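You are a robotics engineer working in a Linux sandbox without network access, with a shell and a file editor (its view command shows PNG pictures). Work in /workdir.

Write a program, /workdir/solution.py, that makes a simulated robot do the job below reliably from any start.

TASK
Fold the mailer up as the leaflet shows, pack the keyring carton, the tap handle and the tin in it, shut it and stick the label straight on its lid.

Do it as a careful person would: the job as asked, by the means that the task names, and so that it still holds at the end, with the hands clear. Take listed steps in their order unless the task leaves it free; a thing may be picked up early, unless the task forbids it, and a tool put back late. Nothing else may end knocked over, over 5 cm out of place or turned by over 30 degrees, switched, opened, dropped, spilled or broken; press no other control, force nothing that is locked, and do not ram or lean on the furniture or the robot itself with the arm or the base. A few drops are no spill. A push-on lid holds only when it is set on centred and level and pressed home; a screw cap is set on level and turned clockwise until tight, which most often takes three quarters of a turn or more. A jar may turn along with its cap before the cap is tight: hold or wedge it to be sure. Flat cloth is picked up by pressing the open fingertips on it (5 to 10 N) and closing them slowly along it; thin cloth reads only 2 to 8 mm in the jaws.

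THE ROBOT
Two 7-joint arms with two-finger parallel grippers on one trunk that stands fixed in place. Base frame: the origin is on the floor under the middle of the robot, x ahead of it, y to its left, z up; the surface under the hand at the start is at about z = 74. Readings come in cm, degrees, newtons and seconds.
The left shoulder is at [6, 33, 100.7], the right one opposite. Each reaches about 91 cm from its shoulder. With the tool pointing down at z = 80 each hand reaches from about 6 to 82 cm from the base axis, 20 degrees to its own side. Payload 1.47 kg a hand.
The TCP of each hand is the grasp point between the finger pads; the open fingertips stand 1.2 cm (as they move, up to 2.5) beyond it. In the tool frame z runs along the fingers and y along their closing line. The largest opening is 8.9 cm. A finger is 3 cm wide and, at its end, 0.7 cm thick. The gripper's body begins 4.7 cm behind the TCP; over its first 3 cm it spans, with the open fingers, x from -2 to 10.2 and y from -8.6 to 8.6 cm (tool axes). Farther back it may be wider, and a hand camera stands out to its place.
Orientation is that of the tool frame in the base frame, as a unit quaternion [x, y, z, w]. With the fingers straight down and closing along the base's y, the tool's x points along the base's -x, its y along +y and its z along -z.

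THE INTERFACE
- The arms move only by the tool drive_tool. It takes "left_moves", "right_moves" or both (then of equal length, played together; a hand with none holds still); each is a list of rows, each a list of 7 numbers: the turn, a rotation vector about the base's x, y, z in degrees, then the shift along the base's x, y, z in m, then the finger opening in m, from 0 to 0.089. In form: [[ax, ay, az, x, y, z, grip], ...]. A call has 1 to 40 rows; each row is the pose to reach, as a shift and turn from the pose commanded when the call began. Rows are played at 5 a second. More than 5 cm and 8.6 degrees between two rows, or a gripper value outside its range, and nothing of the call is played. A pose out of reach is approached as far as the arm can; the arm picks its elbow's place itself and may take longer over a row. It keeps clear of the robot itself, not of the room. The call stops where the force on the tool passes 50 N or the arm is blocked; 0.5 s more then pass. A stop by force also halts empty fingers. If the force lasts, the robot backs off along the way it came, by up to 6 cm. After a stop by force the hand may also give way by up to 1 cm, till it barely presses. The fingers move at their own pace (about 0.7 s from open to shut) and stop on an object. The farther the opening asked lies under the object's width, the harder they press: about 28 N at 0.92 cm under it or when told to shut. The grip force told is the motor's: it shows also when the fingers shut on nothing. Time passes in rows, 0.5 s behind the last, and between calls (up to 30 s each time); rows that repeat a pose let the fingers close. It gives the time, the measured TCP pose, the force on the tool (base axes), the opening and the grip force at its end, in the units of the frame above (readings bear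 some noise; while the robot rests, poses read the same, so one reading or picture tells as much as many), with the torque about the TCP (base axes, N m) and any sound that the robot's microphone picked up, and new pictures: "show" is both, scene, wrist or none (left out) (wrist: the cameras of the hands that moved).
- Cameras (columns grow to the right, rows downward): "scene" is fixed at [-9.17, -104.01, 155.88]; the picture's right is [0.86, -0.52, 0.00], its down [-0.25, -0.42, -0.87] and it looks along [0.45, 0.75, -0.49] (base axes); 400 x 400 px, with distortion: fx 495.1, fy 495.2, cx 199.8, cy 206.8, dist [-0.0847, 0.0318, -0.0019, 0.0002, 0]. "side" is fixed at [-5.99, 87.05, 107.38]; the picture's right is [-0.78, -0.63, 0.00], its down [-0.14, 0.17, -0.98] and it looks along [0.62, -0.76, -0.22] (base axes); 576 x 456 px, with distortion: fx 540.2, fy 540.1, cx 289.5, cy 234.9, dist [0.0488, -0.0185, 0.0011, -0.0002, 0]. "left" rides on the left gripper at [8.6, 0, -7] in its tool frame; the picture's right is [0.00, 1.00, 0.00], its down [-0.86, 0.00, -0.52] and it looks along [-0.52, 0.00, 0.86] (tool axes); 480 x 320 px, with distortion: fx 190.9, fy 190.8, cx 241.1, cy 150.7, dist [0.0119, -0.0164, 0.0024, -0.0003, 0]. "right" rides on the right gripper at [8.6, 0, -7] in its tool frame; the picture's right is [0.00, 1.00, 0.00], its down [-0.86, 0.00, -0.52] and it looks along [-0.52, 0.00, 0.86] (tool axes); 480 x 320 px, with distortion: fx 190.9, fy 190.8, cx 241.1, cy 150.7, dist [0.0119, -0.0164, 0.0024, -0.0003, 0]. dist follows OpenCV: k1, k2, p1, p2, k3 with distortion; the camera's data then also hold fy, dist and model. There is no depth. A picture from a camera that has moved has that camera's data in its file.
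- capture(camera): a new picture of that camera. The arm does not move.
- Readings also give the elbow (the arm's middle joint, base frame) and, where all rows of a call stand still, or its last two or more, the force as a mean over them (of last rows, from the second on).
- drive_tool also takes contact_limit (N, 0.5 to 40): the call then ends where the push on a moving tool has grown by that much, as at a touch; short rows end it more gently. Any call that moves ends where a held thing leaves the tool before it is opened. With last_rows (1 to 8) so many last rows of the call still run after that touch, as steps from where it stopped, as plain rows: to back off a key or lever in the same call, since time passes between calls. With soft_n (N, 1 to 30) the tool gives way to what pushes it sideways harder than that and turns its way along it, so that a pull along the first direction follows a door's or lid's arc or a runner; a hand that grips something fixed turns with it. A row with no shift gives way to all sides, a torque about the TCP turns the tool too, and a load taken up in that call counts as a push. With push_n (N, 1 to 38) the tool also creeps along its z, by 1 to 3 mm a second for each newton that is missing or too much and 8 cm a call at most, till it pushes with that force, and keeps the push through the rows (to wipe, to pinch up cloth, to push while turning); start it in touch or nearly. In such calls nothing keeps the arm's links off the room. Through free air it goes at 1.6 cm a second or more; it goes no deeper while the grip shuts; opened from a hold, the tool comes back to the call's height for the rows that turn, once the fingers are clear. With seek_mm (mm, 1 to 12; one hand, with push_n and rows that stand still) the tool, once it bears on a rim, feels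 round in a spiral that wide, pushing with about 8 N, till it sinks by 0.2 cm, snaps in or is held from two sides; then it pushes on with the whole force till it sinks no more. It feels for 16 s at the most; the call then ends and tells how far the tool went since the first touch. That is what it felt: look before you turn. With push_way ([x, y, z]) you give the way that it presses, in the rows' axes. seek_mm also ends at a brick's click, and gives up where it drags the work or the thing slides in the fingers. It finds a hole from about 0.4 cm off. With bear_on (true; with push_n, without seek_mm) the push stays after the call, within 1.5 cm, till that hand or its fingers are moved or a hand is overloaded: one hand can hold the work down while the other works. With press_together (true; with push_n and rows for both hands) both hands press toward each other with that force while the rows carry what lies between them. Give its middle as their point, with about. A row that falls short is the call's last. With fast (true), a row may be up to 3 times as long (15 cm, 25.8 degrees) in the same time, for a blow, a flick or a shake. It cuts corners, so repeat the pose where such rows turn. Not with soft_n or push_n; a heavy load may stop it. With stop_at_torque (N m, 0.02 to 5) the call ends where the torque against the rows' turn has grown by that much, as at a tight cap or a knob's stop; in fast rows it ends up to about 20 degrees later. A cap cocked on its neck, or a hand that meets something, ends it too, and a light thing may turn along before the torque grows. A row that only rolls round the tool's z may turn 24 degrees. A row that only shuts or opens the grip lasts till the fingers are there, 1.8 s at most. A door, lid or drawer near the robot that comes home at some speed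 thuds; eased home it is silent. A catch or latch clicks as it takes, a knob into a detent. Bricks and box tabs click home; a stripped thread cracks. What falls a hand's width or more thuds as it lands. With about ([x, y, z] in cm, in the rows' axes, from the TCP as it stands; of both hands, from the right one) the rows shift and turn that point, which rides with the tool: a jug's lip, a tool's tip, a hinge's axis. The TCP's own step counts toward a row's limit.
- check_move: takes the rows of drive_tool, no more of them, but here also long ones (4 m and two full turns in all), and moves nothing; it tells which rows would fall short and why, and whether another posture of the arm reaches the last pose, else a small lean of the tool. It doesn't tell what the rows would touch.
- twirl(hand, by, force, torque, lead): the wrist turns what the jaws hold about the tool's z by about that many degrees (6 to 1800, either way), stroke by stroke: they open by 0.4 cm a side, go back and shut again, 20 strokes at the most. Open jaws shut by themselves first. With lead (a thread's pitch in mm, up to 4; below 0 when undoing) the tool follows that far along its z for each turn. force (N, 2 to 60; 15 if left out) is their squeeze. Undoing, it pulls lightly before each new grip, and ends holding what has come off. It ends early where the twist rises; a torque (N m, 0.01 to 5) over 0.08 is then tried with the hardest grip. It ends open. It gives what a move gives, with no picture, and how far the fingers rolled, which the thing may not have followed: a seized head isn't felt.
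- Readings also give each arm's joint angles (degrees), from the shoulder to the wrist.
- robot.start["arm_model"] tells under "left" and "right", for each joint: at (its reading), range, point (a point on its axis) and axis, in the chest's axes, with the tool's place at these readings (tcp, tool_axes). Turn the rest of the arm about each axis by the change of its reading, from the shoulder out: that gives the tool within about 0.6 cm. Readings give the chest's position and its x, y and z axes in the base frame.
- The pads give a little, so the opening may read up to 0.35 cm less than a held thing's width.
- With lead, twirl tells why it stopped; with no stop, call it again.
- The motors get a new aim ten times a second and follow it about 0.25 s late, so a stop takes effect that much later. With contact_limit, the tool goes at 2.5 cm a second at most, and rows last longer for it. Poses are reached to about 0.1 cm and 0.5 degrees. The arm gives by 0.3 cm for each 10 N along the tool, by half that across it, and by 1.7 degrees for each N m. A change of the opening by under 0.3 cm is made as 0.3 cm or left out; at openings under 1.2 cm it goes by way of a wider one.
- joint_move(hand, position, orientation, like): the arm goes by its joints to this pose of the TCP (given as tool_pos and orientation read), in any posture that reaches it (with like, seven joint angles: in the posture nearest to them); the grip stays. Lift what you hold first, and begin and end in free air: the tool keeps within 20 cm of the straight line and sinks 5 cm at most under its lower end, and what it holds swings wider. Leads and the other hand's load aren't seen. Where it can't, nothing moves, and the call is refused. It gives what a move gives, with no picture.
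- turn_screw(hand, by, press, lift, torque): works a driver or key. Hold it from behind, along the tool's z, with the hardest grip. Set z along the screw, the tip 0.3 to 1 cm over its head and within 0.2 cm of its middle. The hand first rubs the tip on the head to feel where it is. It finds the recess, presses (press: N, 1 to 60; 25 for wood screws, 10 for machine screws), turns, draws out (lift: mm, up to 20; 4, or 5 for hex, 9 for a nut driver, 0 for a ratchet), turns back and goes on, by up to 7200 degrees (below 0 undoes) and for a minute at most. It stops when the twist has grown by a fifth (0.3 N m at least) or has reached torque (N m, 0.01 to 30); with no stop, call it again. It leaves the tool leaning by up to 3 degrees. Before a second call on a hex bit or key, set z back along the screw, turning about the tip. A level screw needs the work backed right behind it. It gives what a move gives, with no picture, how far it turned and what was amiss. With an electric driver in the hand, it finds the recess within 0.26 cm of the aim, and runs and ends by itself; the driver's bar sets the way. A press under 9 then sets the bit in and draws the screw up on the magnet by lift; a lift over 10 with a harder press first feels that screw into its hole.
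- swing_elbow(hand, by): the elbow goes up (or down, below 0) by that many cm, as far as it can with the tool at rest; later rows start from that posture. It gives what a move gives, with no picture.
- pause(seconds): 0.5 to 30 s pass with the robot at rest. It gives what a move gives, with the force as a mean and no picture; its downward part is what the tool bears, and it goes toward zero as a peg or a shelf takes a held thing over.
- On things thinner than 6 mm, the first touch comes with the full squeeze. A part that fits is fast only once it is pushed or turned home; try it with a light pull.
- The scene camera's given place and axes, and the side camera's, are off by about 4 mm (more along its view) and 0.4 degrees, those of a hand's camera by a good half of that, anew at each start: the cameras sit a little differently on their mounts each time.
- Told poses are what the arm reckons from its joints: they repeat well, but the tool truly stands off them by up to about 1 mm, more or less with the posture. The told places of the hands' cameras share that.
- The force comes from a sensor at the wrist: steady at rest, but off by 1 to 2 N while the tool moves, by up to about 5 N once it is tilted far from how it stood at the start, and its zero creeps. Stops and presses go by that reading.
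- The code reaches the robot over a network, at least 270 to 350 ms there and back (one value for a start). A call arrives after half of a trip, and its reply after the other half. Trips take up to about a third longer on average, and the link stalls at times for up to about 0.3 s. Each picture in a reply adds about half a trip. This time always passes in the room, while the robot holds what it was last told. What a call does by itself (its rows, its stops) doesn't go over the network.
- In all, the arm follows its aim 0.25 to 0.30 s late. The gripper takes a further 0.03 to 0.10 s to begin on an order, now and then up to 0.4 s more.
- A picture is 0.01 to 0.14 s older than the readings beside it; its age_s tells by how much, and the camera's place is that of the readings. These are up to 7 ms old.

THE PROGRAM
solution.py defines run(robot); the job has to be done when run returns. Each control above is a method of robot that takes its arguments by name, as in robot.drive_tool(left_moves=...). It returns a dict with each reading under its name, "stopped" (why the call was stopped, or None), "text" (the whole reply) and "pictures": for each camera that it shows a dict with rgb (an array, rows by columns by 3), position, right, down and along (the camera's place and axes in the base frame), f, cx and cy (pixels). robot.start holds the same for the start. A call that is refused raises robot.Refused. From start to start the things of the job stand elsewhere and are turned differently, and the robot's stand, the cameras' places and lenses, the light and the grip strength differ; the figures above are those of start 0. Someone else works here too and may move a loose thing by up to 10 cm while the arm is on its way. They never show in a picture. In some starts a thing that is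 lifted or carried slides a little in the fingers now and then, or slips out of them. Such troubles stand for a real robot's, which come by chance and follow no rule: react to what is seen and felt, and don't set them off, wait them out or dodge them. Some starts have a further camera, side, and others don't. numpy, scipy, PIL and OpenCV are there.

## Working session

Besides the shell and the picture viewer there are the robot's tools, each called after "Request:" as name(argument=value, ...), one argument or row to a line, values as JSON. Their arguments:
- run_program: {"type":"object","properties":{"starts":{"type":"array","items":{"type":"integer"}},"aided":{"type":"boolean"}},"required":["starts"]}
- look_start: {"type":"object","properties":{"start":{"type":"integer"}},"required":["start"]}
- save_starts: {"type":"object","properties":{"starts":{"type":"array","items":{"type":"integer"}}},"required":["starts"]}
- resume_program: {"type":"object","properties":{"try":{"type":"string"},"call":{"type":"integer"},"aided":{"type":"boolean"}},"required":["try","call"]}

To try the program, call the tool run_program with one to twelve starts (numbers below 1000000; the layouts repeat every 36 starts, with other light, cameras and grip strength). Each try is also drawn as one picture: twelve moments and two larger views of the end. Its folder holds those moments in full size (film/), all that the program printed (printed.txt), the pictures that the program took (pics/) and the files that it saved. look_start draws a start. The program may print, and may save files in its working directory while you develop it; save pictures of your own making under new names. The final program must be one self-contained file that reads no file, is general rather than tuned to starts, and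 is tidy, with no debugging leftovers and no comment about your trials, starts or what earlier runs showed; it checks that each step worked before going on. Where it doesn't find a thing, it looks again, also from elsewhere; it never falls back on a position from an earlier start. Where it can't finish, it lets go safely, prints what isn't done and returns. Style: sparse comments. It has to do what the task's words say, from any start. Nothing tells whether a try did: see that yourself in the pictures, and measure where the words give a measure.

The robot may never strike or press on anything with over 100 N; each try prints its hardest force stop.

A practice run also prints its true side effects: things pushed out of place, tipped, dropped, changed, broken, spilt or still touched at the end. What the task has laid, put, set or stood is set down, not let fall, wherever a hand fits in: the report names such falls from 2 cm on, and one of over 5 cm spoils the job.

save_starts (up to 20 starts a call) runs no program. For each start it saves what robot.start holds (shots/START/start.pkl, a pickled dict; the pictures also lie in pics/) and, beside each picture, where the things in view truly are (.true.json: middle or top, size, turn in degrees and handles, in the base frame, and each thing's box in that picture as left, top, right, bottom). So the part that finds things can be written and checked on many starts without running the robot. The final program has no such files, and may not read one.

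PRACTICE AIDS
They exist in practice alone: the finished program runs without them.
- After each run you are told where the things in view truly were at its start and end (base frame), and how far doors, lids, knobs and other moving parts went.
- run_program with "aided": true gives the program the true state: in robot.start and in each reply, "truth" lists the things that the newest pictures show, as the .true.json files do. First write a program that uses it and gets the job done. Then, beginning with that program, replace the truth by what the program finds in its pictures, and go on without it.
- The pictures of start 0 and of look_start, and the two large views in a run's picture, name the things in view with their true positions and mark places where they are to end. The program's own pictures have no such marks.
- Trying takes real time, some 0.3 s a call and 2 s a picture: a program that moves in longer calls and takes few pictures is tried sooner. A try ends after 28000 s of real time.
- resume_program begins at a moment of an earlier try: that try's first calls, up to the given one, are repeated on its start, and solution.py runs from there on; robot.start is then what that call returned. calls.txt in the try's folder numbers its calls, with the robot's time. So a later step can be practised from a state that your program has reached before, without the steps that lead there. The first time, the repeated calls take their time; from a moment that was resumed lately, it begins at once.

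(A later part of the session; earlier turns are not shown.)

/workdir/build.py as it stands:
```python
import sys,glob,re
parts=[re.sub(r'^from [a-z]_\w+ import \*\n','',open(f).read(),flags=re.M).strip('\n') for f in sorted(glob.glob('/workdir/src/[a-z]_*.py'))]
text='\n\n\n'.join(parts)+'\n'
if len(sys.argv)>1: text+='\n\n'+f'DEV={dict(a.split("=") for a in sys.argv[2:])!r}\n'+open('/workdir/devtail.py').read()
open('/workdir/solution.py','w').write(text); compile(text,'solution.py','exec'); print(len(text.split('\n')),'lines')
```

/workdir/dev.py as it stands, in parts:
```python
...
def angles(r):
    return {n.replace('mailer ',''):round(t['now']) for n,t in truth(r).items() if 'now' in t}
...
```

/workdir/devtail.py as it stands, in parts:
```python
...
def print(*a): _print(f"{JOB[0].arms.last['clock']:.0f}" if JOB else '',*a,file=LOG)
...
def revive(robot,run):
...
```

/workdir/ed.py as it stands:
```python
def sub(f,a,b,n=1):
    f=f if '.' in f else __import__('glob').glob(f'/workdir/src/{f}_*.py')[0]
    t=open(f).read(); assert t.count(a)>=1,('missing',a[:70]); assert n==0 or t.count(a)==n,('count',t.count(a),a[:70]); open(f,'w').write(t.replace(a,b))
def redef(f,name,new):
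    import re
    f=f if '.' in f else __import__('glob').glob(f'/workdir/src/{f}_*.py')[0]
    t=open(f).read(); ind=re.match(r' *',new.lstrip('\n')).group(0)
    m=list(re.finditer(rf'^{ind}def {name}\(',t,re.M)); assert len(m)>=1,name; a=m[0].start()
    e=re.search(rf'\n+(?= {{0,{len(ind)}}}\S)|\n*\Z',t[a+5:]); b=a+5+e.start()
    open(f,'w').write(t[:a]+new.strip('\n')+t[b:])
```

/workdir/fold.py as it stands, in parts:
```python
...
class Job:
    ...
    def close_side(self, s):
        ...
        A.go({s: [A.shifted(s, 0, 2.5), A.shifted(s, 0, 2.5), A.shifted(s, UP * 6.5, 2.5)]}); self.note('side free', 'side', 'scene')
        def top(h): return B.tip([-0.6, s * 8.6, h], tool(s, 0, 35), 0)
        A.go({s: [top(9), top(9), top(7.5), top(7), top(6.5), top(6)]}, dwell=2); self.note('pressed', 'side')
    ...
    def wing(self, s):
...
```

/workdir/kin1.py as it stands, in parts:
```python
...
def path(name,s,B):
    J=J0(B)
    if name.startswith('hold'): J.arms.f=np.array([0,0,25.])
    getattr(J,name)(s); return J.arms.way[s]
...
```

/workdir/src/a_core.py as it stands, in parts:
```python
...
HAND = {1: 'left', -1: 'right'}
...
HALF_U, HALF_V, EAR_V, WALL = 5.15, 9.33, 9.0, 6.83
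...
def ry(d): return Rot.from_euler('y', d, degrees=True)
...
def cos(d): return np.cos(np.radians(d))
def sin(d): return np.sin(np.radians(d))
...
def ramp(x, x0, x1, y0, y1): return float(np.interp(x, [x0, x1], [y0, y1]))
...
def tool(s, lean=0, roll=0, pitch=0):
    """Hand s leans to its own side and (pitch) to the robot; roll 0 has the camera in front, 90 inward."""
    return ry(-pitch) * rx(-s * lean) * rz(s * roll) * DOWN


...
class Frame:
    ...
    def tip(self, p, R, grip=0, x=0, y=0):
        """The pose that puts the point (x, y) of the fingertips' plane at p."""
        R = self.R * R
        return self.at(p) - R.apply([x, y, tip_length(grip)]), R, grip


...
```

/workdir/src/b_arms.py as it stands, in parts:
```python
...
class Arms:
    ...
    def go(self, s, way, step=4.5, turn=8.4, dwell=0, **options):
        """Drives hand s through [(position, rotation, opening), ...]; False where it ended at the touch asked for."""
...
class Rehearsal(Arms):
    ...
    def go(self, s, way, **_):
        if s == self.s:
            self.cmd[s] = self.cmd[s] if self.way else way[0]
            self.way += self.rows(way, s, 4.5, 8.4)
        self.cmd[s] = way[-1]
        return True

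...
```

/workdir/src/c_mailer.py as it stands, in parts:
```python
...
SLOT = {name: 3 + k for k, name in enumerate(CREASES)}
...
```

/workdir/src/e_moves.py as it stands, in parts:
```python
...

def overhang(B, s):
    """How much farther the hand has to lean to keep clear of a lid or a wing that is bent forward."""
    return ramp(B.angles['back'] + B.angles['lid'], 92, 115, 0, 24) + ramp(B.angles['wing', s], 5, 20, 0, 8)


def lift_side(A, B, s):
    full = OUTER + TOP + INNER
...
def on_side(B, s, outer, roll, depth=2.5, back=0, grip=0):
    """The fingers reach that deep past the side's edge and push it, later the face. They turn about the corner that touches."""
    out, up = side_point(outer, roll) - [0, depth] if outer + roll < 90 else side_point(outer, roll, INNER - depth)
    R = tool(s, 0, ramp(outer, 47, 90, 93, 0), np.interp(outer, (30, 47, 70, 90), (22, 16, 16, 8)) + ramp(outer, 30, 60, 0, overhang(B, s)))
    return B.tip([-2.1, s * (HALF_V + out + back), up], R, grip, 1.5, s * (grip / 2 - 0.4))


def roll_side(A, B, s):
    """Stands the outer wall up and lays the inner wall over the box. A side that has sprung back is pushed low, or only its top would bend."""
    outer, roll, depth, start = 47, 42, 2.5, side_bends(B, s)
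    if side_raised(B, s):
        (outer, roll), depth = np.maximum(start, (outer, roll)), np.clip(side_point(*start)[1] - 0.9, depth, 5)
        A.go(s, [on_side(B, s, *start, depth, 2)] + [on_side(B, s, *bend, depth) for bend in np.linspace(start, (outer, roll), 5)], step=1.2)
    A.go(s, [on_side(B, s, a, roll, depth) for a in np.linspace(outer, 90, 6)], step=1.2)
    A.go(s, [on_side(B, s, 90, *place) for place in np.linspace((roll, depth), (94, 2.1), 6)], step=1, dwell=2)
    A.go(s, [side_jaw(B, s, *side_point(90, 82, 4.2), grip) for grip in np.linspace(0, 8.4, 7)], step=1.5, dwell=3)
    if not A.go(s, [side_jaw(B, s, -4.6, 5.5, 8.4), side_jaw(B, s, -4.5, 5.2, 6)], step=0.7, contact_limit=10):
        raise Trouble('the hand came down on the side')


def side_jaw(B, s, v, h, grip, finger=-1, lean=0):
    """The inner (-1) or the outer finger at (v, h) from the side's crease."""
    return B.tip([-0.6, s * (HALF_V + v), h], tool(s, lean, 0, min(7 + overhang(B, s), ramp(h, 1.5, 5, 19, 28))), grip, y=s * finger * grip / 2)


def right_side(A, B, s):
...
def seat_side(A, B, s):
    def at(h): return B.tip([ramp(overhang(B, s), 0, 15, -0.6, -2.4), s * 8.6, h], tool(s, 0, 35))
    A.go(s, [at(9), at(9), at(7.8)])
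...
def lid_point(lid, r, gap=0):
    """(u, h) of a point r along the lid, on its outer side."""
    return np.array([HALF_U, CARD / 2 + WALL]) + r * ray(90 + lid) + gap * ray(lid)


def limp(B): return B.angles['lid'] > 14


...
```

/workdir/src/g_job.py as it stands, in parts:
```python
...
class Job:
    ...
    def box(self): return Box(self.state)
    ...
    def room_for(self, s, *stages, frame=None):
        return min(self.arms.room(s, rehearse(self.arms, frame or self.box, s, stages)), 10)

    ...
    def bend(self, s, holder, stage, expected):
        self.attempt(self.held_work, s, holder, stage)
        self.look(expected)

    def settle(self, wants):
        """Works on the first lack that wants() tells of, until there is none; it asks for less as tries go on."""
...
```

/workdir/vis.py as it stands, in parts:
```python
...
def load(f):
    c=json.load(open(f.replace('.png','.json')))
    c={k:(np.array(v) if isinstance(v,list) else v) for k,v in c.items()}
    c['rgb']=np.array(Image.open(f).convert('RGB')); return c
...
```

```bash
cd /workdir; cat src/a_core.py src/c_mailer.py; cat t38.py devtail.py
```

```text
"""Folds a cardboard mailer, packs three things in it, shuts it and labels it.

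Lengths are in cm and angles in degrees. The mailer's frame has its origin under the middle of the base,
u toward the lid, v to the left and h up. s is 1 for the left hand or side and -1 for the right.
"""
import re
from collections import Counter
from contextlib import suppress
from dataclasses import dataclass
from functools import partial

import cv2
import numpy as np
from scipy.spatial.transform import Rotation as Rot

TABLE = 74.0
HAND = {1: 'left', -1: 'right'}
SHOULDER = {1: np.array([6, 33]), -1: np.array([6, -33])}
DOWN = Rot.from_quat([0, 1, 0, 0])
UP = np.array([0, 0, 1.0])
CARD = 0.27
HALF_U, HALF_V, EAR_V, WALL = 5.15, 9.33, 9.0, 6.83
OUTER, TOP, INNER, LID, FLAP = 6.79, 0.7, 6.58, 9.94, 6.08


class Trouble(Exception):
    """A move went wrong; the step may be tried again."""


class Unfinished(Exception):
    """The job can't go on."""


def rx(d): return Rot.from_euler('x', d, degrees=True)
def ry(d): return Rot.from_euler('y', d, degrees=True)
def rz(d): return Rot.from_euler('z', d, degrees=True)
def cos(d): return np.cos(np.radians(d))
def sin(d): return np.sin(np.radians(d))
def ray(d): return np.array([cos(d), sin(d)])
def bearing(d): return np.degrees(np.arctan2(d[1], d[0]))
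def norm(d): return np.linalg.norm(d, axis=-1)
def wrap(d, period=360): return (d + period / 2) % period - period / 2
def ramp(x, x0, x1, y0, y1): return float(np.interp(x, [x0, x1], [y0, y1]))
def not_within(x, low, high): return x < low or x > high


def tool(s, lean=0, roll=0, pitch=0):
    """Hand s leans to its own side and (pitch) to the robot; roll 0 has the camera in front, 90 inward."""
    return ry(-pitch) * rx(-s * lean) * rz(s * roll) * DOWN


def tip_length(grip):
    return float(np.interp(grip, [0, 3, 6, 7.5, 8.9], [2.45, 2.47, 2.08, 1.72, 1.2]))


class Frame:
    def __init__(self, origin, yaw, z=TABLE):
        self.o = np.array([origin[0], origin[1], z], float)
        self.yaw = yaw
        self.R = rz(yaw)

    def at(self, p): return self.o + self.R.apply(p)
    def local(self, p): return self.R.inv().apply(np.asarray(p, float) - self.o)

    def tip(self, p, R, grip=0, x=0, y=0):
        """The pose that puts the point (x, y) of the fingertips' plane at p."""
        R = self.R * R
        return self.at(p) - R.apply([x, y, tip_length(grip)]), R, grip


def backed(pose, by):
    return pose[0] - pose[1].apply([0, 0, by]), pose[1], pose[2]


def between(a, b, step=4.0, turn=8.4, count=None):
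    """Poses from a (left out) to b."""
    spin = (b[1] * a[1].inv()).as_rotvec()
    count = count or max(1, int(np.ceil(max(norm(b[0] - a[0]) / step, np.degrees(norm(spin)) / turn) - 1e-6)))
    return [(a[0] + (b[0] - a[0]) * t, Rot.from_rotvec(spin * t) * a[1], a[2] + (b[2] - a[2]) * t)
            for t in np.arange(1, count + 1) / count]


def rolling(a, b):
    """The two straight ways from pose a to pose b: rolling the short way round, and the long way."""
    def split(R):
        z = R.apply(UP)
        axis = np.cross(-UP, z)
        tilt = axis / max(norm(axis), 1e-9) * np.arccos(np.clip(-z[2], -1, 1))
        return tilt, bearing(Rot.from_rotvec(-tilt).apply(R.apply([-1, 0, 0])))
    (tilt0, roll0), (tilt1, roll1) = split(a[1]), split(b[1])
    short, ways = wrap(roll1 - roll0), []
    for turn in (short, short - np.copysign(360, short)):
        count = int(max(norm(b[0] - a[0]) / 4.5, np.hypot(turn, np.degrees(norm(tilt1 - tilt0))) / 8)) + 1
        ways.append([(a[0] + (b[0] - a[0]) * t, Rot.from_rotvec(tilt0 + (tilt1 - tilt0) * t) * rz(roll0 + turn * t) * DOWN,
                      a[2] + (b[2] - a[2]) * t) for t in np.arange(1, count + 1) / count])
    return ways


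class Chain:
    """An arm's kinematics, for many postures at once. Like the robot, it follows the tool with the least joint motion."""

    def __init__(self, s, model, chest):
        self.s, self.at, self.limits = s, np.array(model['at']), np.array(model['range'])
        self.points, self.axes = np.array(model['point']) + chest, np.array(model['axis'])
        self.tcp, self.turn = np.array(model['tcp']) + chest, np.array(model['tool_axes']).T
        self.feeder, self.shunned = np.zeros(2), []
        self.skew = [np.cross(np.eye(3), a / norm(a)) for a in self.axes]
        self.seeds = np.random.default_rng(0).uniform([-90, -50, -90, 60, -130, 20, -180], [90, 60, 90, 140, 130, 120, 180], (160, 7))

    def place(self, q):
        """The tool's position and axes, the joints' points and the Jacobian."""
        M, t, points, axes = np.tile(np.eye(3), (len(q), 1, 1)), np.zeros((len(q), 3)), [], []
        for p, a, K, by in zip(self.points, self.axes, self.skew, np.radians(q - self.at).T[..., None, None]):
            points.append(M @ p + t)
            axes.append(M @ a)
            M = M @ (np.eye(3) + np.sin(by) * K + (1 - np.cos(by)) * (K @ K))
            t = points[-1] - M @ p
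        p, points, axes = M @ self.tcp + t, np.stack(points, 1), np.stack(axes, 1)
        return p, M @ self.turn, points, np.concatenate([np.cross(axes, p[:, None] - points) / 25, axes], 2)

    def reach(self, q, pose, steps=6):
        goal = pose[1].as_matrix()
        for step in range(steps + 1):
            p, M, points, J = self.place(q)
            error = np.c_[(pose[0] - p) / 25, Rot.from_matrix(goal @ M.transpose(0, 2, 1)).as_rotvec()]
            there, square = norm(error) < 4e-3, J.transpose(0, 2, 1) @ J + 1e-4 * np.eye(6)
            if there.all() or step == steps:
                return q, there, points, square
            change = (J @ np.linalg.solve(square, error[..., None]))[..., 0]
            q = q + np.degrees(change * np.minimum(1, 0.4 / (np.abs(change).max(1, keepdims=True) + 1e-9)))

    def postures(self, pose):
        q, there, *_ = self.reach(self.seeds, pose, 25)
        return wrap(q[there])

    def follow(self, q, way):
        """How much room each posture keeps along the way, about in degrees.

        That is to the stops, singular places, the trunk, the table, the feeder and postures in which the arm got stuck before.
        """
        room = np.full(len(q), 90.0)
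        for pose in way:
            alive = room > -60
            if not alive.any():
                break
            before = q[alive]
            now, there, points, square = self.reach(before, pose)
            elbow, wrist = points[:, 3], points[:, 5]
            floor = TABLE + np.interp(norm(wrist[:, :2] - self.feeder), [13, 19], [6, 0])
            room[alive] = np.min([
                room[alive], (now - self.limits[:, 0]).min(1), (self.limits[:, 1] - now).min(1), np.where(there, 90, -90),
                now[:, 3] - 30, 2 * (168 - now[:, 3]), 35 - np.abs(now - before).max(1),
                110 * np.sqrt(np.linalg.eigvalsh(square)[:, 0]) - 3,
                2 * (elbow[:, 2] - TABLE - 18), 2 * (self.s * elbow[:, 1] - 12), 4 * (wrist[:, 2] - floor - 10.5),
                *(np.abs(now - bad).max(1) - 10 for bad in self.shunned[-6:])], 0)
            q = q.copy()
            q[alive] = now
        return room
from a_core import *


def mirrored(half): return half + [(u, -v) for u, v in half[::-1]]


def make_panels():
    """name: (parent, point on the crease, outward direction, outline), all as the blank lies flat."""
    panels = {
        'base': (None, None, None, mirrored([(-5.15, 9.33), (5.15, 9.33)])),
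        'front': ('base', (-5.15, 0), (-1, 0), mirrored([(-5.15, 9), (-11.98, 9), (-11.98, 1), (-11.25, 0.7), (-10.98, 0.01)])),
        'back': ('base', (5.15, 0), (1, 0), mirrored([(5.15, 9), (11.98, 9)])),
        'lid': ('back', (11.98, 0), (1, 0), mirrored([(11.98, 8.22), (21.92, 8.22)])),
        'flap': ('lid', (21.92, 0), (1, 0), mirrored([(21.92, 7.8), (26.2, 7.8), (27.47, 7.27), (28, 6)]))}
    for s in HAND:
        def add(name, parent, v, outline):
            panels[name, s] = parent, (0, s * v), (0, s), [(a, s * b) for a, b in outline]
        add('outer', 'base', 9.33, [(-5.15, 9.33), (5.15, 9.33), (5.15, 16.12), (-5.15, 16.12)])
        add('top', ('outer', s), 16.12, [(-4.8, 16.12), (4.8, 16.12), (4.8, 16.82), (-4.8, 16.82)])
        add('inner', ('top', s), 16.82, [(-4.8, 16.82), (4.8, 16.82), (4.5, 23.4), (-4.5, 23.4)])
        for name, e in (('front', -1), ('back', 1)):
            add(name + ' ear', name, 9, [(e * 5.5, 9), (e * 11.65, 9), (e * 11.65, 11.2), (e * 10.3, 13.6), (e * 5.5, 13.6)])
        add('wing', 'lid', 8.22, [(12.1, 8.22), (21, 8.22), (19, 14.1), (16.3, 14.1), (15, 12.7), (13.5, 11)])
    return panels


PANELS = make_panels()
CREASES = list(PANELS)[1:]
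SLOT = {name: 3 + k for k, name in enumerate(CREASES)}
WALLS = ['front', 'back'] + [(name, s) for name in ('outer', 'top', 'inner', 'front ear', 'back ear') for s in HAND]
BLANK = [panel[3] for panel in PANELS.values()]


class Box(Frame):
    """The mailer's frame and the angles of its creases, from its state: x, y and yaw, then the angles of CREASES."""

    def __init__(self, state):
        super().__init__(state[:2], state[2])
        self.angles = dict(zip(CREASES, state[3:]))


class Plan:
    """A raster of a level area: cell (i, j) lies at corner + (i, j) * cell."""

    def __init__(self, corner, size, cell):
        self.corner, self.cell = np.array(corner, float), cell
        self.shape = tuple(int(n / cell) + 1 for n in size)

    def points(self, z):
        grid = np.moveaxis(np.indices(self.shape), 0, -1) * self.cell + self.corner
        return np.dstack([grid, np.full(self.shape, z)])

    def paint(self, outlines):
        raster = np.zeros(self.shape, np.uint8)
        for k, outline in enumerate(outlines):
            corners = (np.array(outline)[:, 1::-1] - self.corner[::-1]) / self.cell
            cv2.fillPoly(raster, [np.round(16 * corners).astype(np.int32)], k + 1, shift=4)
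        return raster

    def gaps(self, outlines):
        """The distance of each cell from the outlines; below zero inside them."""
        return self.distances(self.paint(outlines) > 0)

    def distances(self, cells):
        out, within = (np.minimum(cv2.distanceTransform(part.astype(np.uint8), cv2.DIST_L2, 5), 1e3) for part in (~cells, cells))
        return self.cell * (out - within)

    def index(self, points):
        index = np.clip((points[..., :2] - self.corner) / self.cell + 0.5, 0, np.array(self.shape) - 1).astype(int)
        return index[..., 0], index[..., 1]

    def read(self, raster, points): return raster[self.index(points)]

    def marked(self, points):
        """The cells that a cloud of points covers."""
        cells = np.zeros(self.shape, np.uint8)
        cells[self.index(points)] = 1
        return cv2.morphologyEx(cells, cv2.MORPH_CLOSE, np.ones((9, 9))) > 0


def rim(outline, spacing):
    """Points along an outline, and the outward direction at each."""
    corners = np.array(outline, float)
    sides = np.roll(corners, -1, 0) - corners
    sense = np.sign(np.sum(corners[:, 0] * sides[:, 1] - corners[:, 1] * sides[:, 0]))
    rows = [[*(a + d * (k + 0.5) / n), *(sense * d[::-1] * [1, -1] / norm(d))]
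            for a, d, n in zip(corners, sides, np.round(norm(sides) / spacing).astype(int)) for k in range(n)]
    return np.hsplit(np.reshape(rows, (-1, 4)), 2)


def rectangle(u0, u1, v0, v1): return [(u0, v0), (u1, v0), (u1, v1), (u0, v1)]


SHEET = Plan((-13, -25), (42, 50), 0.05)
OWNER = SHEET.paint(BLANK)


class Mailer:
    """The mailer's shape in a given state."""

    def __init__(self):
        rims = [rim(outline, 0.8) for outline in BLANK]
        self.panel = np.concatenate([np.full(len(points), k) for k, (points, _) in enumerate(rims)])
        self.flat, self.outward = (np.concatenate(part) for part in zip(*rims))
        self.cut = SHEET.read(OWNER, self.flat + 0.17 * self.outward) == 0
        self.rings = [np.linspace(outline, np.roll(outline, -1, 0), 4, False, axis=1).reshape(-1, 2) for outline in BLANK]

    def places(self, state):
        """For each panel, the turn and shift that take the flat blank's middle plane to where it stands."""
        places = {'base': (rz(state[2]).as_matrix(), np.array([*state[:2], TABLE + CARD / 2]))}
        axes = np.cross([(*PANELS[name][2], 0) for name in CREASES], UP)
        for name, turn in zip(CREASES, Rot.from_rotvec(axes * np.radians(state[3:])[:, None]).as_matrix()):
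            (M, t), point = places[PANELS[name][0]], np.array([*PANELS[name][1], 0.0])
            places[name] = M @ turn, t + M @ (point - turn @ point)
        return [np.array(part) for part in zip(*places.values())]

    def faces(self, state):
        return [t + ring @ M[:, :2].T for M, t, ring in zip(*self.places(state), self.rings)]

    def edges(self, state, eye):
        """Points on the edges of the faces turned to the eye, with the directions along and off the edge."""
        M, t = (part[self.panel] for part in self.places(state))
        points, outward, face = t + np.einsum('nij,nj->ni', M[..., :2], self.flat), np.einsum('nij,nj->ni', M[..., :2], self.outward), M[..., 2]
        side = np.sign(np.sum((eye - points) * face, 1))[:, None]
        return points + side * face * CARD / 2, np.cross(face, outward), outward

    def depths(self, state, eye, points):
        """Where the sight lines through the points meet each panel, as parts of the way to the point."""
        M, t = self.places(state)
        start, way = np.einsum('ki,kij->kj', eye - t, M), np.einsum('ni,kij->nkj', points - eye, M)
        part = (np.sign(start[:, 2]) * CARD / 2 - start[:, 2]) / np.where(way[..., 2] == 0, 1e-9, way[..., 2])
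        met = SHEET.read(OWNER, start + part[..., None] * way) == np.arange(1, len(M) + 1)
        return np.where(met & (part > 0), part, np.inf)

    def telling(self, state, eye):
        """Which edge points end a green face, as seen from the eye: on the outline, and on brown cuts within it."""
        points, along, outward = self.edges(state, eye)
        sight = (points - eye) / norm(points - eye)[:, None]
        across = np.cross(along, sight)
        broad = np.sum(across * outward, 1)
        across *= (np.sign(broad) / np.maximum(norm(across), 1e-6))[:, None]
        seen = self.depths(state, eye, points - 0.2 * outward).min(1) > 1 - 0.15 / norm(points - eye)
        beyond = self.depths(state, eye, points + 0.45 * across).min(1)
        seen &= (np.abs(broad) > 0.2) & (beyond > 1 - 0.5 / norm(points - eye))
        outline = seen & np.isinf(beyond)
        return outline, seen & ~outline & self.cut & (np.sum(sight * outward, 1) < -0.45)
"""clearance of the hand from lid and wing in the side stages"""
from t33 import *
from scipy.spatial import ConvexHull
import e_moves
M=Mailer()
def cloud(state):
    P=[]
    for f in M.faces(state):
        if f[:,2].max()>TABLE+9.5:
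            a=np.linspace(f,np.roll(f,-1,0),6).reshape(-1,3); P.append(np.linspace(a,a.mean(0),5).reshape(-1,3))
    P=np.concatenate(P); return P[P[:,2]>TABLE+7.2]
def gap(pose,P):
    p,R,g=pose; L=R.inv().apply(P-p); best=(99,)
    for k,part in enumerate(hand_solids(g)+[block((-4.5,4.5),(-4.5,4.5),(-14,-26))]):
        e=ConvexHull(part).equations; d=(L@e[:,:3].T+e[:,3]).max(1).min(); best=min(best,(round(d,1),k))
    return best
class Rec(Rehearsal):
    def go(self,s,way,**k):
        n=len(self.way); Rehearsal.go(self,s,way); self.parts.append(self.way[n:]); return True
def state(back,lid,wing,flap=0):
    st=np.zeros(19); st[:3]=48,8,0
    for k,v in (('front',90),('back',back),('lid',lid),(('wing',1),wing),(('wing',-1),wing)): st[SLOT[k]]=v
    return st
def report(st,stages=('lift_side','roll_side','close_side','seat_side'),s=-1):
    P=cloud(st); out=''
    A=Rec(j.arms,s); A.parts=[]
    for n in stages:
        k=len(A.parts); getattr(e_moves,n)(A,Box(st),s); out+=' '+n[:4]+' '+' '.join('%.1f:%d'%min(gap(p,P) for p in part) for part in A.parts[k:][-4:] if part)
    return out
if __name__=='__main__':
    for a in ((90,0,0),(93,0,0),(90,0,9),(88,8,0),(88,14.6,0),(92,14.6,9),(90,25,0),(90,0,20)): print(a,report(state(*a)))
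import pickle, sys, traceback, time
_print=print
LOG=open('log.txt','a',buffering=1); SHOTS=[]; T={}; JOB=[]
def print(*a): _print(f"{JOB[0].arms.last['clock']:.0f}" if JOB else '',*a,file=LOG)
def shout(*a): print(*a); _print(*a)
NAMES={'front':'front wall','back':'back wall','lid':'lid','flap':'tuck flap'}
for _s in HAND:
    for _k,_n in (('outer','outer wall'),('top','wall top'),('inner','inner wall'),('front ear','front ear'),('back ear','back ear'),('wing','lid wing')): NAMES[_k,_s]=f'{HAND[_s]} {_n}'
def short(c): return ''.join(w[0] for w in NAMES[c].split()).upper()
def truth_of(r):
    t=r.get('truth') or []
    if isinstance(t,dict): t=t.get('things',t)
    return {x['name']:x for x in t}
def _take(self,name):
    A=self.arms; r=A.robot.capture(camera=name); pic=r['pictures'][name]; T.update(truth_of(r))
    d=dict(name=name,pic=pic,truth=truth_of(r),q={s:A.joints(s) for s in HAND},pose={s:(A.pose(s)[0],A.pose(s)[1].as_quat(),A.opening(s)) for s in HAND},
           tag=' '.join(f.name for f in traceback.extract_stack()[-3:-1]),clock=A.last['clock'],state=None if JOB[0].state is None else JOB[0].state.copy())
    SHOTS.append(d)
    with open('shots.pkl','ab') as f: pickle.dump(d,f)
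    return self.view(name,pic)
Eyes.take=_take
def true_state(state):
    st=state.copy(); known=[]
    for k,c in enumerate(CREASES):
        if 'mailer '+NAMES[c] in T: st[3+k]=T['mailer '+NAMES[c]]['now']; known.append(c)
    l,r,m=T.get('mailer left outer wall'),T.get('mailer right outer wall'),T.get('mailer')
    if l and r:
        a,b=np.array(l['pivot'][:2]),np.array(r['pivot'][:2]); st[:2]=(a+b)/2; st[2]+=wrap(bearing(a-b)-90-st[2])
    elif m: st[:2]=m['centre'][:2]; st[2]+=wrap(m['yaw']+90-st[2],180)
    if l or r or m: known.append('pose')
    return st,known
def note(*a):
    with open('shots.pkl','ab') as f: pickle.dump(a,f)
def _look(self,expected=None):
    expected=expected or {}; before=self.state.copy(); T.clear(); t0=time.process_time(); flush(); QUAL.clear()
    try: LOOK(self,expected)
    except Unfinished:
        if not T: raise
        print('LOST')
    t0=time.process_time()-t0
    if DEV.get('pics'):
        for name in ['scene'][:int(DEV['pics'])]: self.eyes.take(name)
    st,known=true_state(self.state); note('look',before,expected,st,known,self.state.copy()); save(self)
    out=[f'{short(c)}={self.state[3+k]:.0f}'+('?' if c not in known and T else f'({st[3+k]:.0f})' if abs(st[3+k]-self.state[3+k])>3 else '') for k,c in enumerate(CREASES) if c in expected or abs(st[3+k]-before[3+k])>7 or abs(st[3+k]-self.state[3+k])>7]
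    e=self.state[:3]-st[:3]
    print('LOOK @%.1f,%.1f,%.0f'%tuple(self.state[:3]),'q'+'/'.join(f'{q:.2f}' for q in QUAL),*(['err %.1f,%.1f,%.1f'%tuple(e)] if norm(e*[1,1,.2])>.25 else []),*(['tilt',T['mailer']['tilt']] if T.get('mailer',{}).get('tilt') else []),*out,*([f'cpu{t0:.0f}'] if t0>6 else []))
    if DEV.get('look','1')=='1':
        bad=np.abs(st-self.state)>np.r_[.6,.6,3,np.full(len(CREASES),12)]
        if bad.any(): print('  OVERRIDE',np.flatnonzero(bad).tolist()); self.state=np.where(bad,st,self.state)
QUAL=[]
def save(job):
    fr=lambda F: F and (F.o,F.yaw)
    with open('jobs.pkl','ab') as f: pickle.dump(dict(clock=job.arms.last['clock'],state=job.state,mounts=job.eyes.mounts,edge=job.edge,label=fr(job.label),locked=job.locked,place=fr(job.place),
        items={i.name:fr(F) for i,F in job.items.items()},holds={s:h and (h[0].__name__,np.r_[h[1].o[:2],h[1].yaw]) for s,h in job.holds.items()},grips={s:job.arms.cmd[s][2] for s in HAND}),f)
def revive(robot,run):
    f=open(f'/workdir/runs/{run}/jobs.pkl','rb'); d=None
    while True:
        try: e=pickle.load(f)
        except EOFError: break
        if d is None or e['clock']<=robot.start['clock']+1: d=e
    job=Job(robot); fr=lambda x: x and Frame(x[0],x[1],x[0][2])
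    job.state,job.eyes.mounts,job.edge,job.label,job.locked,job.place=d['state'],d['mounts'],d['edge'],fr(d['label']),d['locked'],fr(d.get('place')) or Box(d['state'])
    job.items={i:fr(d['items'][i.name]) for i in ITEMS if i.name in d['items']}
    job.holds={s:h and (globals()[h[0]],Box(np.r_[h[1],np.zeros(16)])) for s,h in d['holds'].items()}
    for c in job.arms.chains.values(): c.feeder=job.label.at([4.5,0,0])[:2]
    for s in HAND: job.arms.cmd[s]=(*job.arms.cmd[s][:2],d['grips'][s])
    return job
def ticket(tag):
    import os
    for k in range(999):
        try: os.makedirs(f'/tmp/tickets/{tag}_{k}'); return k
        except FileExistsError: pass
LOOK=Job.look; Job.look=_look
def watch(cls,name,after):
    f=getattr(cls,name)
    def g(self,*a,**k):
        r=f(self,*a,**k); o=after(self,r,*a,**k); return r if o is None else o
    setattr(cls,name,g)
watch(Eyes,'quality',lambda self,r,*a: QUAL.append(r))
def off(F,name,period,add=0):
    t=T.get(name)
    return f"off {F.o[0]-t['centre'][0]:.1f},{F.o[1]-t['centre'][1]:.1f},{wrap(F.yaw-t['yaw']-add,period or 1):.0f}" if t and F else ''
def _item(self,r,item,*a,**k):
    print(' ',sys._getframe(1).f_locals['f'].__name__,item.name,*(f'{x:.2f}' if not isinstance(x,Frame) else '@%.1f,%.1f,%.0f %s'%(*x.o[:2],x.yaw,off(x,item.name,item.period)) for x in r))
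    t=T.get(item.name)
    if t and DEV.get('items','1')=='1':
        F=[x for x in r if isinstance(x,Frame)][0]; G=Frame(t['centre'],t['yaw'],F.o[2])
        if norm(F.o-G.o)<1 and (r[0] is F or r[0]>0.45): return
        print('  OVERRIDE item')
        return (G,1) if r[0] is F else (1,G)
watch(Eyes,'find_item',_item); watch(Eyes,'fit_item',_item)
def _label(self,r,*a,**k): print('  label',*(f'{x:.2f}' if not isinstance(x,Frame) else '@%.1f,%.1f,%.0f %s'%(*x.o[:2],x.yaw,off(x,'label',180,90)) for x in r if x is not None))
watch(Eyes,'find_label',_label); watch(Eyes,'fit_label',_label)
FB=Job.find_blank
def _fb(self): T.clear(); FB(self)
Job.find_blank=_fb
def _blank(self,r,*a):
    print('BLANK',None if r is None else np.round(r[:3],1).tolist(),*([] if r is None or not T else ['err',np.round(r[:3]-true_state(r)[0][:3],1).tolist()]))
watch(Eyes,'find_blank',_blank)
watch(Job,'work_place',lambda self,r,*a: print('GOAL',r[0].tolist(),r[1],f'room {r[2]:.0f}','edge',self.edge))
watch(Layout,'next_drag',lambda self,r,*a: r and print('DRAG',r[0].name,r[1].tolist()))
SL=Job.slide
def _sl(self,poses,z,spots,*a):
    if len(spots)>1: print('STROKE',np.round(poses[-1]-poses[0],1).tolist(),'from',np.round(poses[0],1).tolist())
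    SL(self,poses,z,spots,*a)
Job.slide=_sl
watch(Job,'label_grasp',lambda self,r: print('GRASP',r))
SAB=Counter()
if DEV.get('fetch'):
    def _fetch(self):
        print('FETCH',np.round(self.state[:3],1),'to',np.round(self.place.o[:2],1),round(self.place.yaw,1))
        if norm(self.box.o - self.place.o) > 1.2 or not self.items:
            self.attempt(self.carry_tray, max(HAND, key=lambda s: self.room_for(s, hold_wall))); self.free_hands(); self.look()
    Job.fetch_tray=_fetch
watch(Eyes,'held_off',lambda self,r,*a: print('  held_off %.1f %.2f'%r))
GO=Arms.go; TOG=Arms.together; TRACE=[]
def _tog(self,rows,**k): return traced(self,list(rows)[0],lambda: TOG(self,rows,**k),len(rows)>1)
def _go(self,s,way,*a,**k): return traced(self,s,lambda: GO(self,s,way,*a,**k))
Arms.together=_tog
def traced(self,s,call,both=False):
    f=sys._getframe(2); who=f.f_code.co_name; heard=self.heard
    if who in ('pry','press'): who=f.f_back.f_code.co_name
    try: return call()
    finally:
        if who in STAGES:
            F=(JOB[0].box.R.inv().apply(self.force(s)) if JOB[0].state is not None else self.force(s))
            if not TRACE or TRACE[0]!=(who,s): flush(); TRACE.append((who,s))
            TRACE.append(','.join(f'{v:.0f}' for v in F).replace('-0','0')+('*' if self.heard!=heard else '')+(f'g{self.opening(s):.1f}' if abs(self.opening(s)-self.cmd[s][2])>0.25 else ''))
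            if both: TRACE[-1]+='/'+','.join(f'{v:.0f}' for v in JOB[0].box.R.inv().apply(self.force(-s)))
            if DEV.get('snap') and who in DEV['snap'].split(','):
                keep=dict(T); T.clear()
                for name in [HAND[s],HAND[-s],'scene']:
                    if not all('mailer '+NAMES[k,s] in T for k in ('outer','top','inner')): JOB[0].eyes.take(name)
                st,known=true_state(JOB[0].state); T.clear(); T.update(keep)
                TRACE.append('['+' '.join(f'{short(c)}{st[3+k]:.0f}' for k,c in enumerate(CREASES) if c in known and abs(st[3+k]-JOB[0].state[3+k])>4)+']')
            if DEV.get('sab') and who=='roll_side':
                SAB[s]+=1
                if SAB[s]==(4 if not JOB[0].locked else 1): raise Trouble('SABOTAGE')
        else: flush()
def flush():
    if TRACE: print(' ',TRACE[0][0],'LR'[TRACE[0][1]<0],*TRACE[1:]); TRACE.clear()
Arms.go=_go
STAGES={n for n,f in list(globals().items()) if callable(f) and getattr(f,'__code__',None) and f.__code__.co_varnames[:1]==('A',)}
class Spy:
    def __init__(self,robot): self.r=robot; self.start=robot.start; self.Refused=robot.Refused
    def __getattr__(self,n): return getattr(self.r,n)
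    def joint_move(self,**k):
        try: r=self.r.joint_move(**k); d=np.abs(np.array(r[k['hand']+'_joint angles'])-k['like']).max(); print('  joint_move',k['hand'],r['stopped'] or (f'off{d:.0f}' if d>6 else '')); return r
        except self.Refused as e: print('  joint_move refused',str(e)[:100]); raise
    def swing_elbow(self,**k):
        r=self.r.swing_elbow(**k); print('  swing',k['hand'],f"{k['by']:.0f}",r['stopped'] or ''); return r
    def drive_tool(self,**k):
        r=self.r.drive_tool(**k)
        if r['stopped'] and 'as much as was asked' not in r['stopped']: flush(); print('  STOP',r['stopped'].replace('the force on the tool passed its limit','').split('(the readings')[0].split('; the comm')[0][:150],*[np.round(r[h+'_ft_force']).tolist() for h in HAND.values()],*[np.round(r[h+'_joint angles']).astype(int).tolist() for h in HAND.values() if 'left the tool' not in r['stopped'] and h in r['stopped'][:40]])
        for l in r['text'].split('\n'):
            if 'out of reach' in l: flush(); print('  SHORT',l[:150],{h:r[h+'_joint angles'] for h in HAND.values() if h+'_moves' in k})
        return r
INIT=Job.__init__
def _init(self,robot): INIT(self,robot); JOB.append(self)
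Job.__init__=_init
RUN=run
def run(robot):
    if 'arm_model' not in robot.start: robot.start['arm_model']=pickle.load(open('/workdir/shots/0/start.pkl','rb'))['arm_model']
    try:
        if 'resume' in DEV: globals()['robot']=Spy(robot); exec(open('/workdir/'+DEV['resume']).read(),globals())
        else: RUN(Spy(robot))
    except Exception: print(traceback.format_exc())
    flush(); LOG.close(); _print(open('log.txt').read().strip().split('\n')[-1][:200])
```

```bash
cd /workdir; cat ed.py | head -30; cat > t39.py <<'E'
import pickle,glob,sys,numpy as np
sys.path.insert(0,'src')
from c_mailer import *
for d in sorted(glob.glob('runs/07[0-9]_start*')):
    try: f=open(d+'/shots.pkl','rb')
    except: continue
    out=[]
    while True:
        try: e=pickle.load(f)
        except Exception: break
        if isinstance(e,tuple) and e[0]=='look':
            _,before,exp,st,known,got=e
            if got[SLOT['front']]>55 and max(got[SLOT['outer',s]] for s in HAND)<25: out.append('%.0f(%.0f)b%.0f'%(got[SLOT['lid']],st[SLOT['lid']],st[SLOT['back']]))
    if out: print(d[5:],*out[:4])
E
timeout 250 python3 t39.py | tail -50
```

```text
def sub(f,a,b,n=1):
    f=f if '.' in f else __import__('glob').glob(f'/workdir/src/{f}_*.py')[0]
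    t=open(f).read(); assert t.count(a)>=1,('missing',a[:70]); assert n==0 or t.count(a)==n,('count',t.count(a),a[:70]); open(f,'w').write(t.replace(a,b))
def redef(f,name,new):
    import re
    f=f if '.' in f else __import__('glob').glob(f'/workdir/src/{f}_*.py')[0]
    t=open(f).read(); ind=re.match(r' *',new.lstrip('\n')).group(0)
    m=list(re.finditer(rf'^{ind}def {name}\(',t,re.M)); assert len(m)>=1,name; a=m[0].start()
    e=re.search(rf'\n+(?= {{0,{len(ind)}}}\S)|\n*\Z',t[a+5:]); b=a+5+e.start()
    open(f,'w').write(t[:a]+new.strip('\n')+t[b:])
070_start180 -2(1)b93 -2(1)b90 -2(1)b90
070_start181 -0(1)b92 -3(1)b90 -3(1)b90
070_start183 -2(1)b92 -4(1)b89 -4(1)b88
070_start189 -1(1)b93 -4(1)b90 -3(1)b90
070_start196 1(1)b93 -2(1)b91 -2(1)b91
070_start197 -1(1)b93 -2(1)b91 -3(1)b91
070_start204 -1(1)b93 -2(1)b91 -2(1)b91
070_start209 0(1)b92 -3(1)b90 -4(1)b90
070_start210 0(1)b93 -2(1)b90 -3(1)b90
070_start211 -0(1)b93 -3(1)b90 -3(1)b90
070_start215 0(1)b92 -2(1)b90 -1(1)b90
074_start194 -1(1)b92 -3(1)b90 -3(1)b90
074_start220 -0(1)b93 -3(1)b90 -2(1)b90
074_start221 -2(1)b92 -4(1)b90 -4(1)b90
074_start222 1(1)b93 -2(1)b91 -2(1)b91
074_start224 -1(1)b93 -2(1)b91 -3(1)b91
074_start226 0(1)b92 -1(1)b90 -0(1)b90
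074_start227 -3(1)b92 -4(1)b90 -4(1)b90
074_start228 1(1)b93 -1(1)b91 -2(1)b91
074_start229 0(1)b92 -3(1)b90 -2(1)b90
074_start231 -1(1)b92 -4(1)b90 -4(1)b90
074_start234 -0(1)b92 -2(1)b90 -2(1)b90
074_start235 0(1)b92 -3(1)b90 -3(1)b90
075_start196 -0(1)b92 -2(1)b90 -2(1)b90
075_start221 -2(1)b92 -4(1)b90 -3(1)b90
075_start222 0(1)b92 -3(1)b90 -2(1)b90
075_start224 0(1)b92 -2(1)b88 -2(1)b88
075_start240 -1(1)b92 -4(1)b90 -3(1)b90
075_start241 -2(1)b92 -3(1)b90 -4(1)b90
075_start242 0(1)b92 -2(1)b90 -2(1)b90
075_start243 0(1)b92 -3(1)b90 -3(1)b90
075_start244 -0(1)b93 -3(1)b90 -3(1)b90
075_start245 -1(1)b92 -3(1)b89 -4(1)b89
075_start246 1(1)b93 -1(1)b91 -2(1)b91
075_start35 -3(1)b92 -4(1)b90 -4(1)b90
079_start45 0(1)b93 2(1)b90 0(1)b91
079_start503 -1(1)b93 -3(1)b91 -2(1)b90
079_start579 -1(1)b92 -3(1)b90 -2(1)b90
079_start587 -0(1)b92 -3(1)b89 -2(1)b89
079_start588 0(1)b92 -2(1)b90 -3(1)b90
079_start590 -0(1)b93 -2(1)b91 -2(1)b91
079_start591 -2(1)b92 -5(1)b89 -5(1)b89
079_start592 0(1)b92 -2(1)b91 -2(1)b90
079_start593 -1(1)b92 -3(1)b89 -3(1)b89
079_start594 -1(1)b92 -1(1)b90 -1(1)b90
079_start597 0(1)b92 -3(1)b91 -2(1)b90
079_start611 17(16)b93 14(15)b91 13(15)b88
```

```bash
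cd /workdir; cp -r src keep/v081; python3 - <<'E'
from ed import *
sub('e','''def overhang(B, s):
    """How much farther the hand has to lean to keep clear of a lid or a wing that is bent forward."""
    return ramp(B.angles['back'] + B.angles['lid'], 92, 115, 0, 24) + ramp(B.angles['wing', s], 5, 20, 0, 8)


''','')
sub('e'," + ramp(outer, 30, 60, 0, overhang(B, s)))",")")
redef('e','side_jaw','''
def side_jaw(B, s, v, h, grip, finger=-1, lean=0):
    """The inner (-1) or the outer finger at (v, h) from the side's crease. The hand leans clear of the lid's wing."""
    return B.tip([-0.6, s * (HALF_V + v), h], tool(s, lean, 0, ramp(B.angles['wing', s], 5, 20, 7, 15)), grip, y=s * finger * grip / 2)
''')
sub('e',"[ramp(overhang(B, s), 0, 15, -0.6, -2.4), s * 8.6, h]","[-0.6, s * 8.6, h]")
sub('e','''def limp(B):''','''def right_lid(A, B, s):
    """Rolls a lid that is bent forward back by its wing, which would stand in the side's way."""
    def at(a, grip, out=0):
        u, h = lid_point(a, 5.7 + out * cos(75))
        return B.tip([u, s * (11 + out * sin(75)), h], ry(-a) * tool(s, 75, 270), grip)
    lean = B.angles['back'] + B.angles['lid'] - 90
    A.go(s, [at(lean, 5, 6), at(lean, 5), at(lean, 1.5), at(lean, 0.7)], dwell=2)
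    A.go(s, [at(a, 0.7) for a in np.linspace(lean, -BACKBEND, 6)], dwell=5)
    A.go(s, [at(-5, 0.7), at(-5, 3), at(-5, 3), at(-5, 3, 5)])


def limp(B):''')
E
cat > r611.py <<'E'
job=revive(robot,'079_start611')
print('rooms',[job.room_for(s,right_lid) for s in HAND] if (BACKBEND:=20) else 0, job.holds)
s=-1 if job.holds[1] else 1
for BACKBEND in (16,26,36):
    job.bend(s,hold_front,right_lid,{'lid':3,'back':88}); print('after',BACKBEND,{k:round(job.box.angles[k]) for k in ('lid','back',('wing',1),('wing',-1))})
    if job.box.angles['lid']<1: break
job.settle(partial(job.wall_wants,1)); print('locked',job.locked)
E
python3 build.py dev look=0 items=0 resume=r611.py
```

```text
2089 lines
```

Request:
resume_program(
  try="runs/079_start611",
  call=231,
  aided=true,
)

```text
start 611: the program ran to its end; ended at 757 s after 115 calls; force stops 0; side effects: so box front is still touched; picture: runs/082_start611/film.png
truly, at the start (base frame, cm): mailer middle [56.0, -12.9, 74.1], turned -102.0 degrees; keyring carton middle [74.3, 12.4, 74.8], turned -136.0 degrees; mailer inside top [56.4, -13.0, 74.3], turned -102.0 degrees; tap handle middle [55.4, 22.2, 74.9], turned -75.0 degrees; tin middle [46.3, 15.3, 74.9], turned 63.0 degrees; label middle [71.9, -47.3, 81.6], turned -51.0 degrees; mailer right inner wall middle [51.8, -32.6, 74.1], turned to -0.0 degrees (shut 90.0, open 0.0); mailer right wall top middle [52.6, -29.1, 74.1], turned to -0.0 degrees (shut 90.0, open 0.0); mailer right outer wall middle [53.4, -25.4, 74.1], turned to -0.0 degrees (shut 90.0, open 0.0); mailer right front ear middle [45.5, -22.2, 74.1], turned to -0.0 degrees (shut 90.0, open 0.0); mailer right back ear middle [61.9, -25.7, 74.1], turned to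 0.0 degrees (shut 90.0, open 0.0); mailer front wall middle [47.7, -11.2, 74.1], turned to 0.0 degrees (shut 90.0, open 0.0); mailer right lid wing middle [70.3, -26.9, 74.1], turned to 0.0 degrees (shut 90.0, open 0.0); mailer back wall middle [64.4, -14.7, 74.1], turned to -0.0 degrees (shut 90.0, open 0.0); mailer left front ear middle [50.1, -0.2, 74.1], turned to -0.0 degrees (shut 90.0, open 0.0); mailer left inner wall middle [60.2, 6.8, 74.1], turned to -0.0 degrees (shut 90.0, open 0.0)
truly, at the end (base frame, cm): mailer middle [51.6, 11.5, 74.2], turned -84.0 degrees; keyring carton middle [67.9, 38.3, 74.8], turned -139.0 degrees; mailer inside top [52.0, 11.6, 74.3], turned -84.0 degrees; tap handle middle [55.4, 42.1, 74.9], turned -75.0 degrees; tin middle [46.4, 44.9, 74.9], turned 63.0 degrees; label middle [71.9, -47.3, 81.6], turned -51.0 degrees; mailer right front ear middle [49.8, 2.2, 77.4], turned to 89.5 degrees (shut 90.0, open 0.0); mailer front wall middle [46.5, 10.9, 77.5], turned to 89.9 degrees (shut 90.0, open 0.0); mailer right wall top middle [52.6, 2.5, 80.9], turned to 93.2 degrees (shut 90.0, open 0.0); mailer right inner wall middle [52.6, 2.9, 77.6], turned to 86.2 degrees (shut 90.0, open 0.0); mailer right outer wall middle [52.7, 2.2, 77.6], turned to 89.6 degrees (shut 90.0, open 0.0); mailer right back ear middle [55.5, 2.9, 77.4], turned to 89.4 degrees (shut 90.0, open 0.0); mailer back wall middle [56.8, 12.1, 77.6], turned to 89.3 degrees (shut 90.0, open 0.0); mailer lid middle [57.0, 12.1, 85.9], turned to -1.0 degrees (shut 90.0, open 0.0); mailer right lid wing middle [58.2, 1.5, 85.9], turned to 0.2 degrees (shut 90.0, open 0.0); mailer left front ear middle [47.7, 20.1, 77.4], turned to 89.5 degrees (shut 90.0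, open 0.0)
truly, parts that move: mailer right inner wall turns from 90 (shut) to 0 (open) degrees: -0 at the start, -0 to 109.1 on the way, 86.2 at the end; mailer right wall top turns from 90 (shut) to 0 (open) degrees: -0 at the start, -0.1 to 98.4 on the way, 93.2 at the end; mailer right outer wall turns from 90 (shut) to 0 (open) degrees: -0 at the start, -0 to 90.4 on the way, 89.6 at the end; mailer right front ear turns from 90 (shut) to 0 (open) degrees: -0 at the start, -0 to 91.5 on the way, 89.5 at the end; mailer right back ear turns from 90 (shut) to 0 (open) degrees: 0 at the start, 0 to 90.1 on the way, 89.4 at the end; mailer front wall turns from 90 (shut) to 0 (open) degrees: 0 at the start, 0 to 90.5 on the way, 89.9 at the end; mailer right lid wing turns from 90 (shut) to 0 (open) degrees: 0 at the start, -1.5 to 0.8 on the way, 0.2 at the end; mailer back wall turns from 90 (shut) to 0 (open) degrees: -0 at the start, -0 to 89.3 on the way, 89.3 at the end
756 locked {1, -1}
```

```bash
cd /workdir; cut -c1-220 runs/082_start611/log.txt
```

```text
507 rooms [10, 10] {1: (<function hold_front at 0x7f581747b7e0>, <<run_path>.Box object at 0x7f581b187a10>), -1: None}
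527   right_lid R 1,1,0 3,2,4 0,1,0
534 LOOK @50.8,11.0,8 q0.77 BW=86 L=6(10)
534 after 16 {'lid': 6, 'back': 86, ('wing', 1): 9, ('wing', -1): 0}
557   right_lid R 1,1,1 2,3,0 1,1,0
563 LOOK @50.7,11.0,8 q0.76 BW=88 L=-5(-2)
563 after 26 {'lid': -5, 'back': 88, ('wing', 1): 9, ('wing', -1): 0}
594   lift_side R 0,0,0 -2,0,6 -1,-8,6 1,-6,0 1,-4,1 0,-4,0 1,-2,1 1,-2,1 0,-1,0
603   roll_side R -1,-1,1 1,0,2 0,0,1 0,0,2
603 Trouble: the inner wall does not go down
605   close_side R 0,-2,0
613 LOOK @51.2,11.4,6 q0.92 ROW=47 RWT=40(50) RIW=38(24) RLW=-0
624   hold_front L 2,-1,3g0.3 -1,1,16g0.3
624 LOOK @51.2,11.4,6 q0.74 FW=88
638   right_side R 1,0,1 -1,-1,0 0,-1,0
638   STOP stopped in row 9 (right hand): the held thing left the tool [1.0, -0.0, 2.0] [1.0, -1.0, 0.0]
651   close_side R -1,-3,4 0,0,4g2.1 -1,-4,5g1.0 0,0,0
656   seat_side R 0,0,0 -6,-4,18* 0,0,0
659 LOOK @51.5,11.4,6 q0.77 BW=92(88)
676   hold_front R 1,0,0g0.3 -2,-2,10g0.3
676 LOOK @51.6,11.4,6 q0.77 FW=89
691   fold_front_ear L 1,-1,0 2,-1,0 0,-1,0
694 LOOK @51.6,11.5,6 q0.75 LFE=92
698   joint_move left 
722   lift_side L 0,-1,0 -2,1,6 0,8,5 1,5,0 1,5,-1 0,4,0 1,2,0 0,2,2 0,1,1
722   STOP stopped in row 7 (left hand): the held thing left the tool [0.0, -0.0, 0.0] [0.0, -0.0, 0.0]
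736   roll_side L -1,1,1 0,0,1 0,0,1 0,-1,1
736   STOP stopped in row 8 (left hand): the held thing left the tool [0.0, -1.0, 0.0] [0.0, 1.0, -0.0]
749   close_side L -1,-2,0 -2,-2,4g1.9 0,0,4g0.9 0,0,0
754   seat_side L 0,0,0 -6,4,20* 0,0,0
756 LOOK @51.6,11.5,6 q0.77 BW=91
756 locked {1, -1}
```

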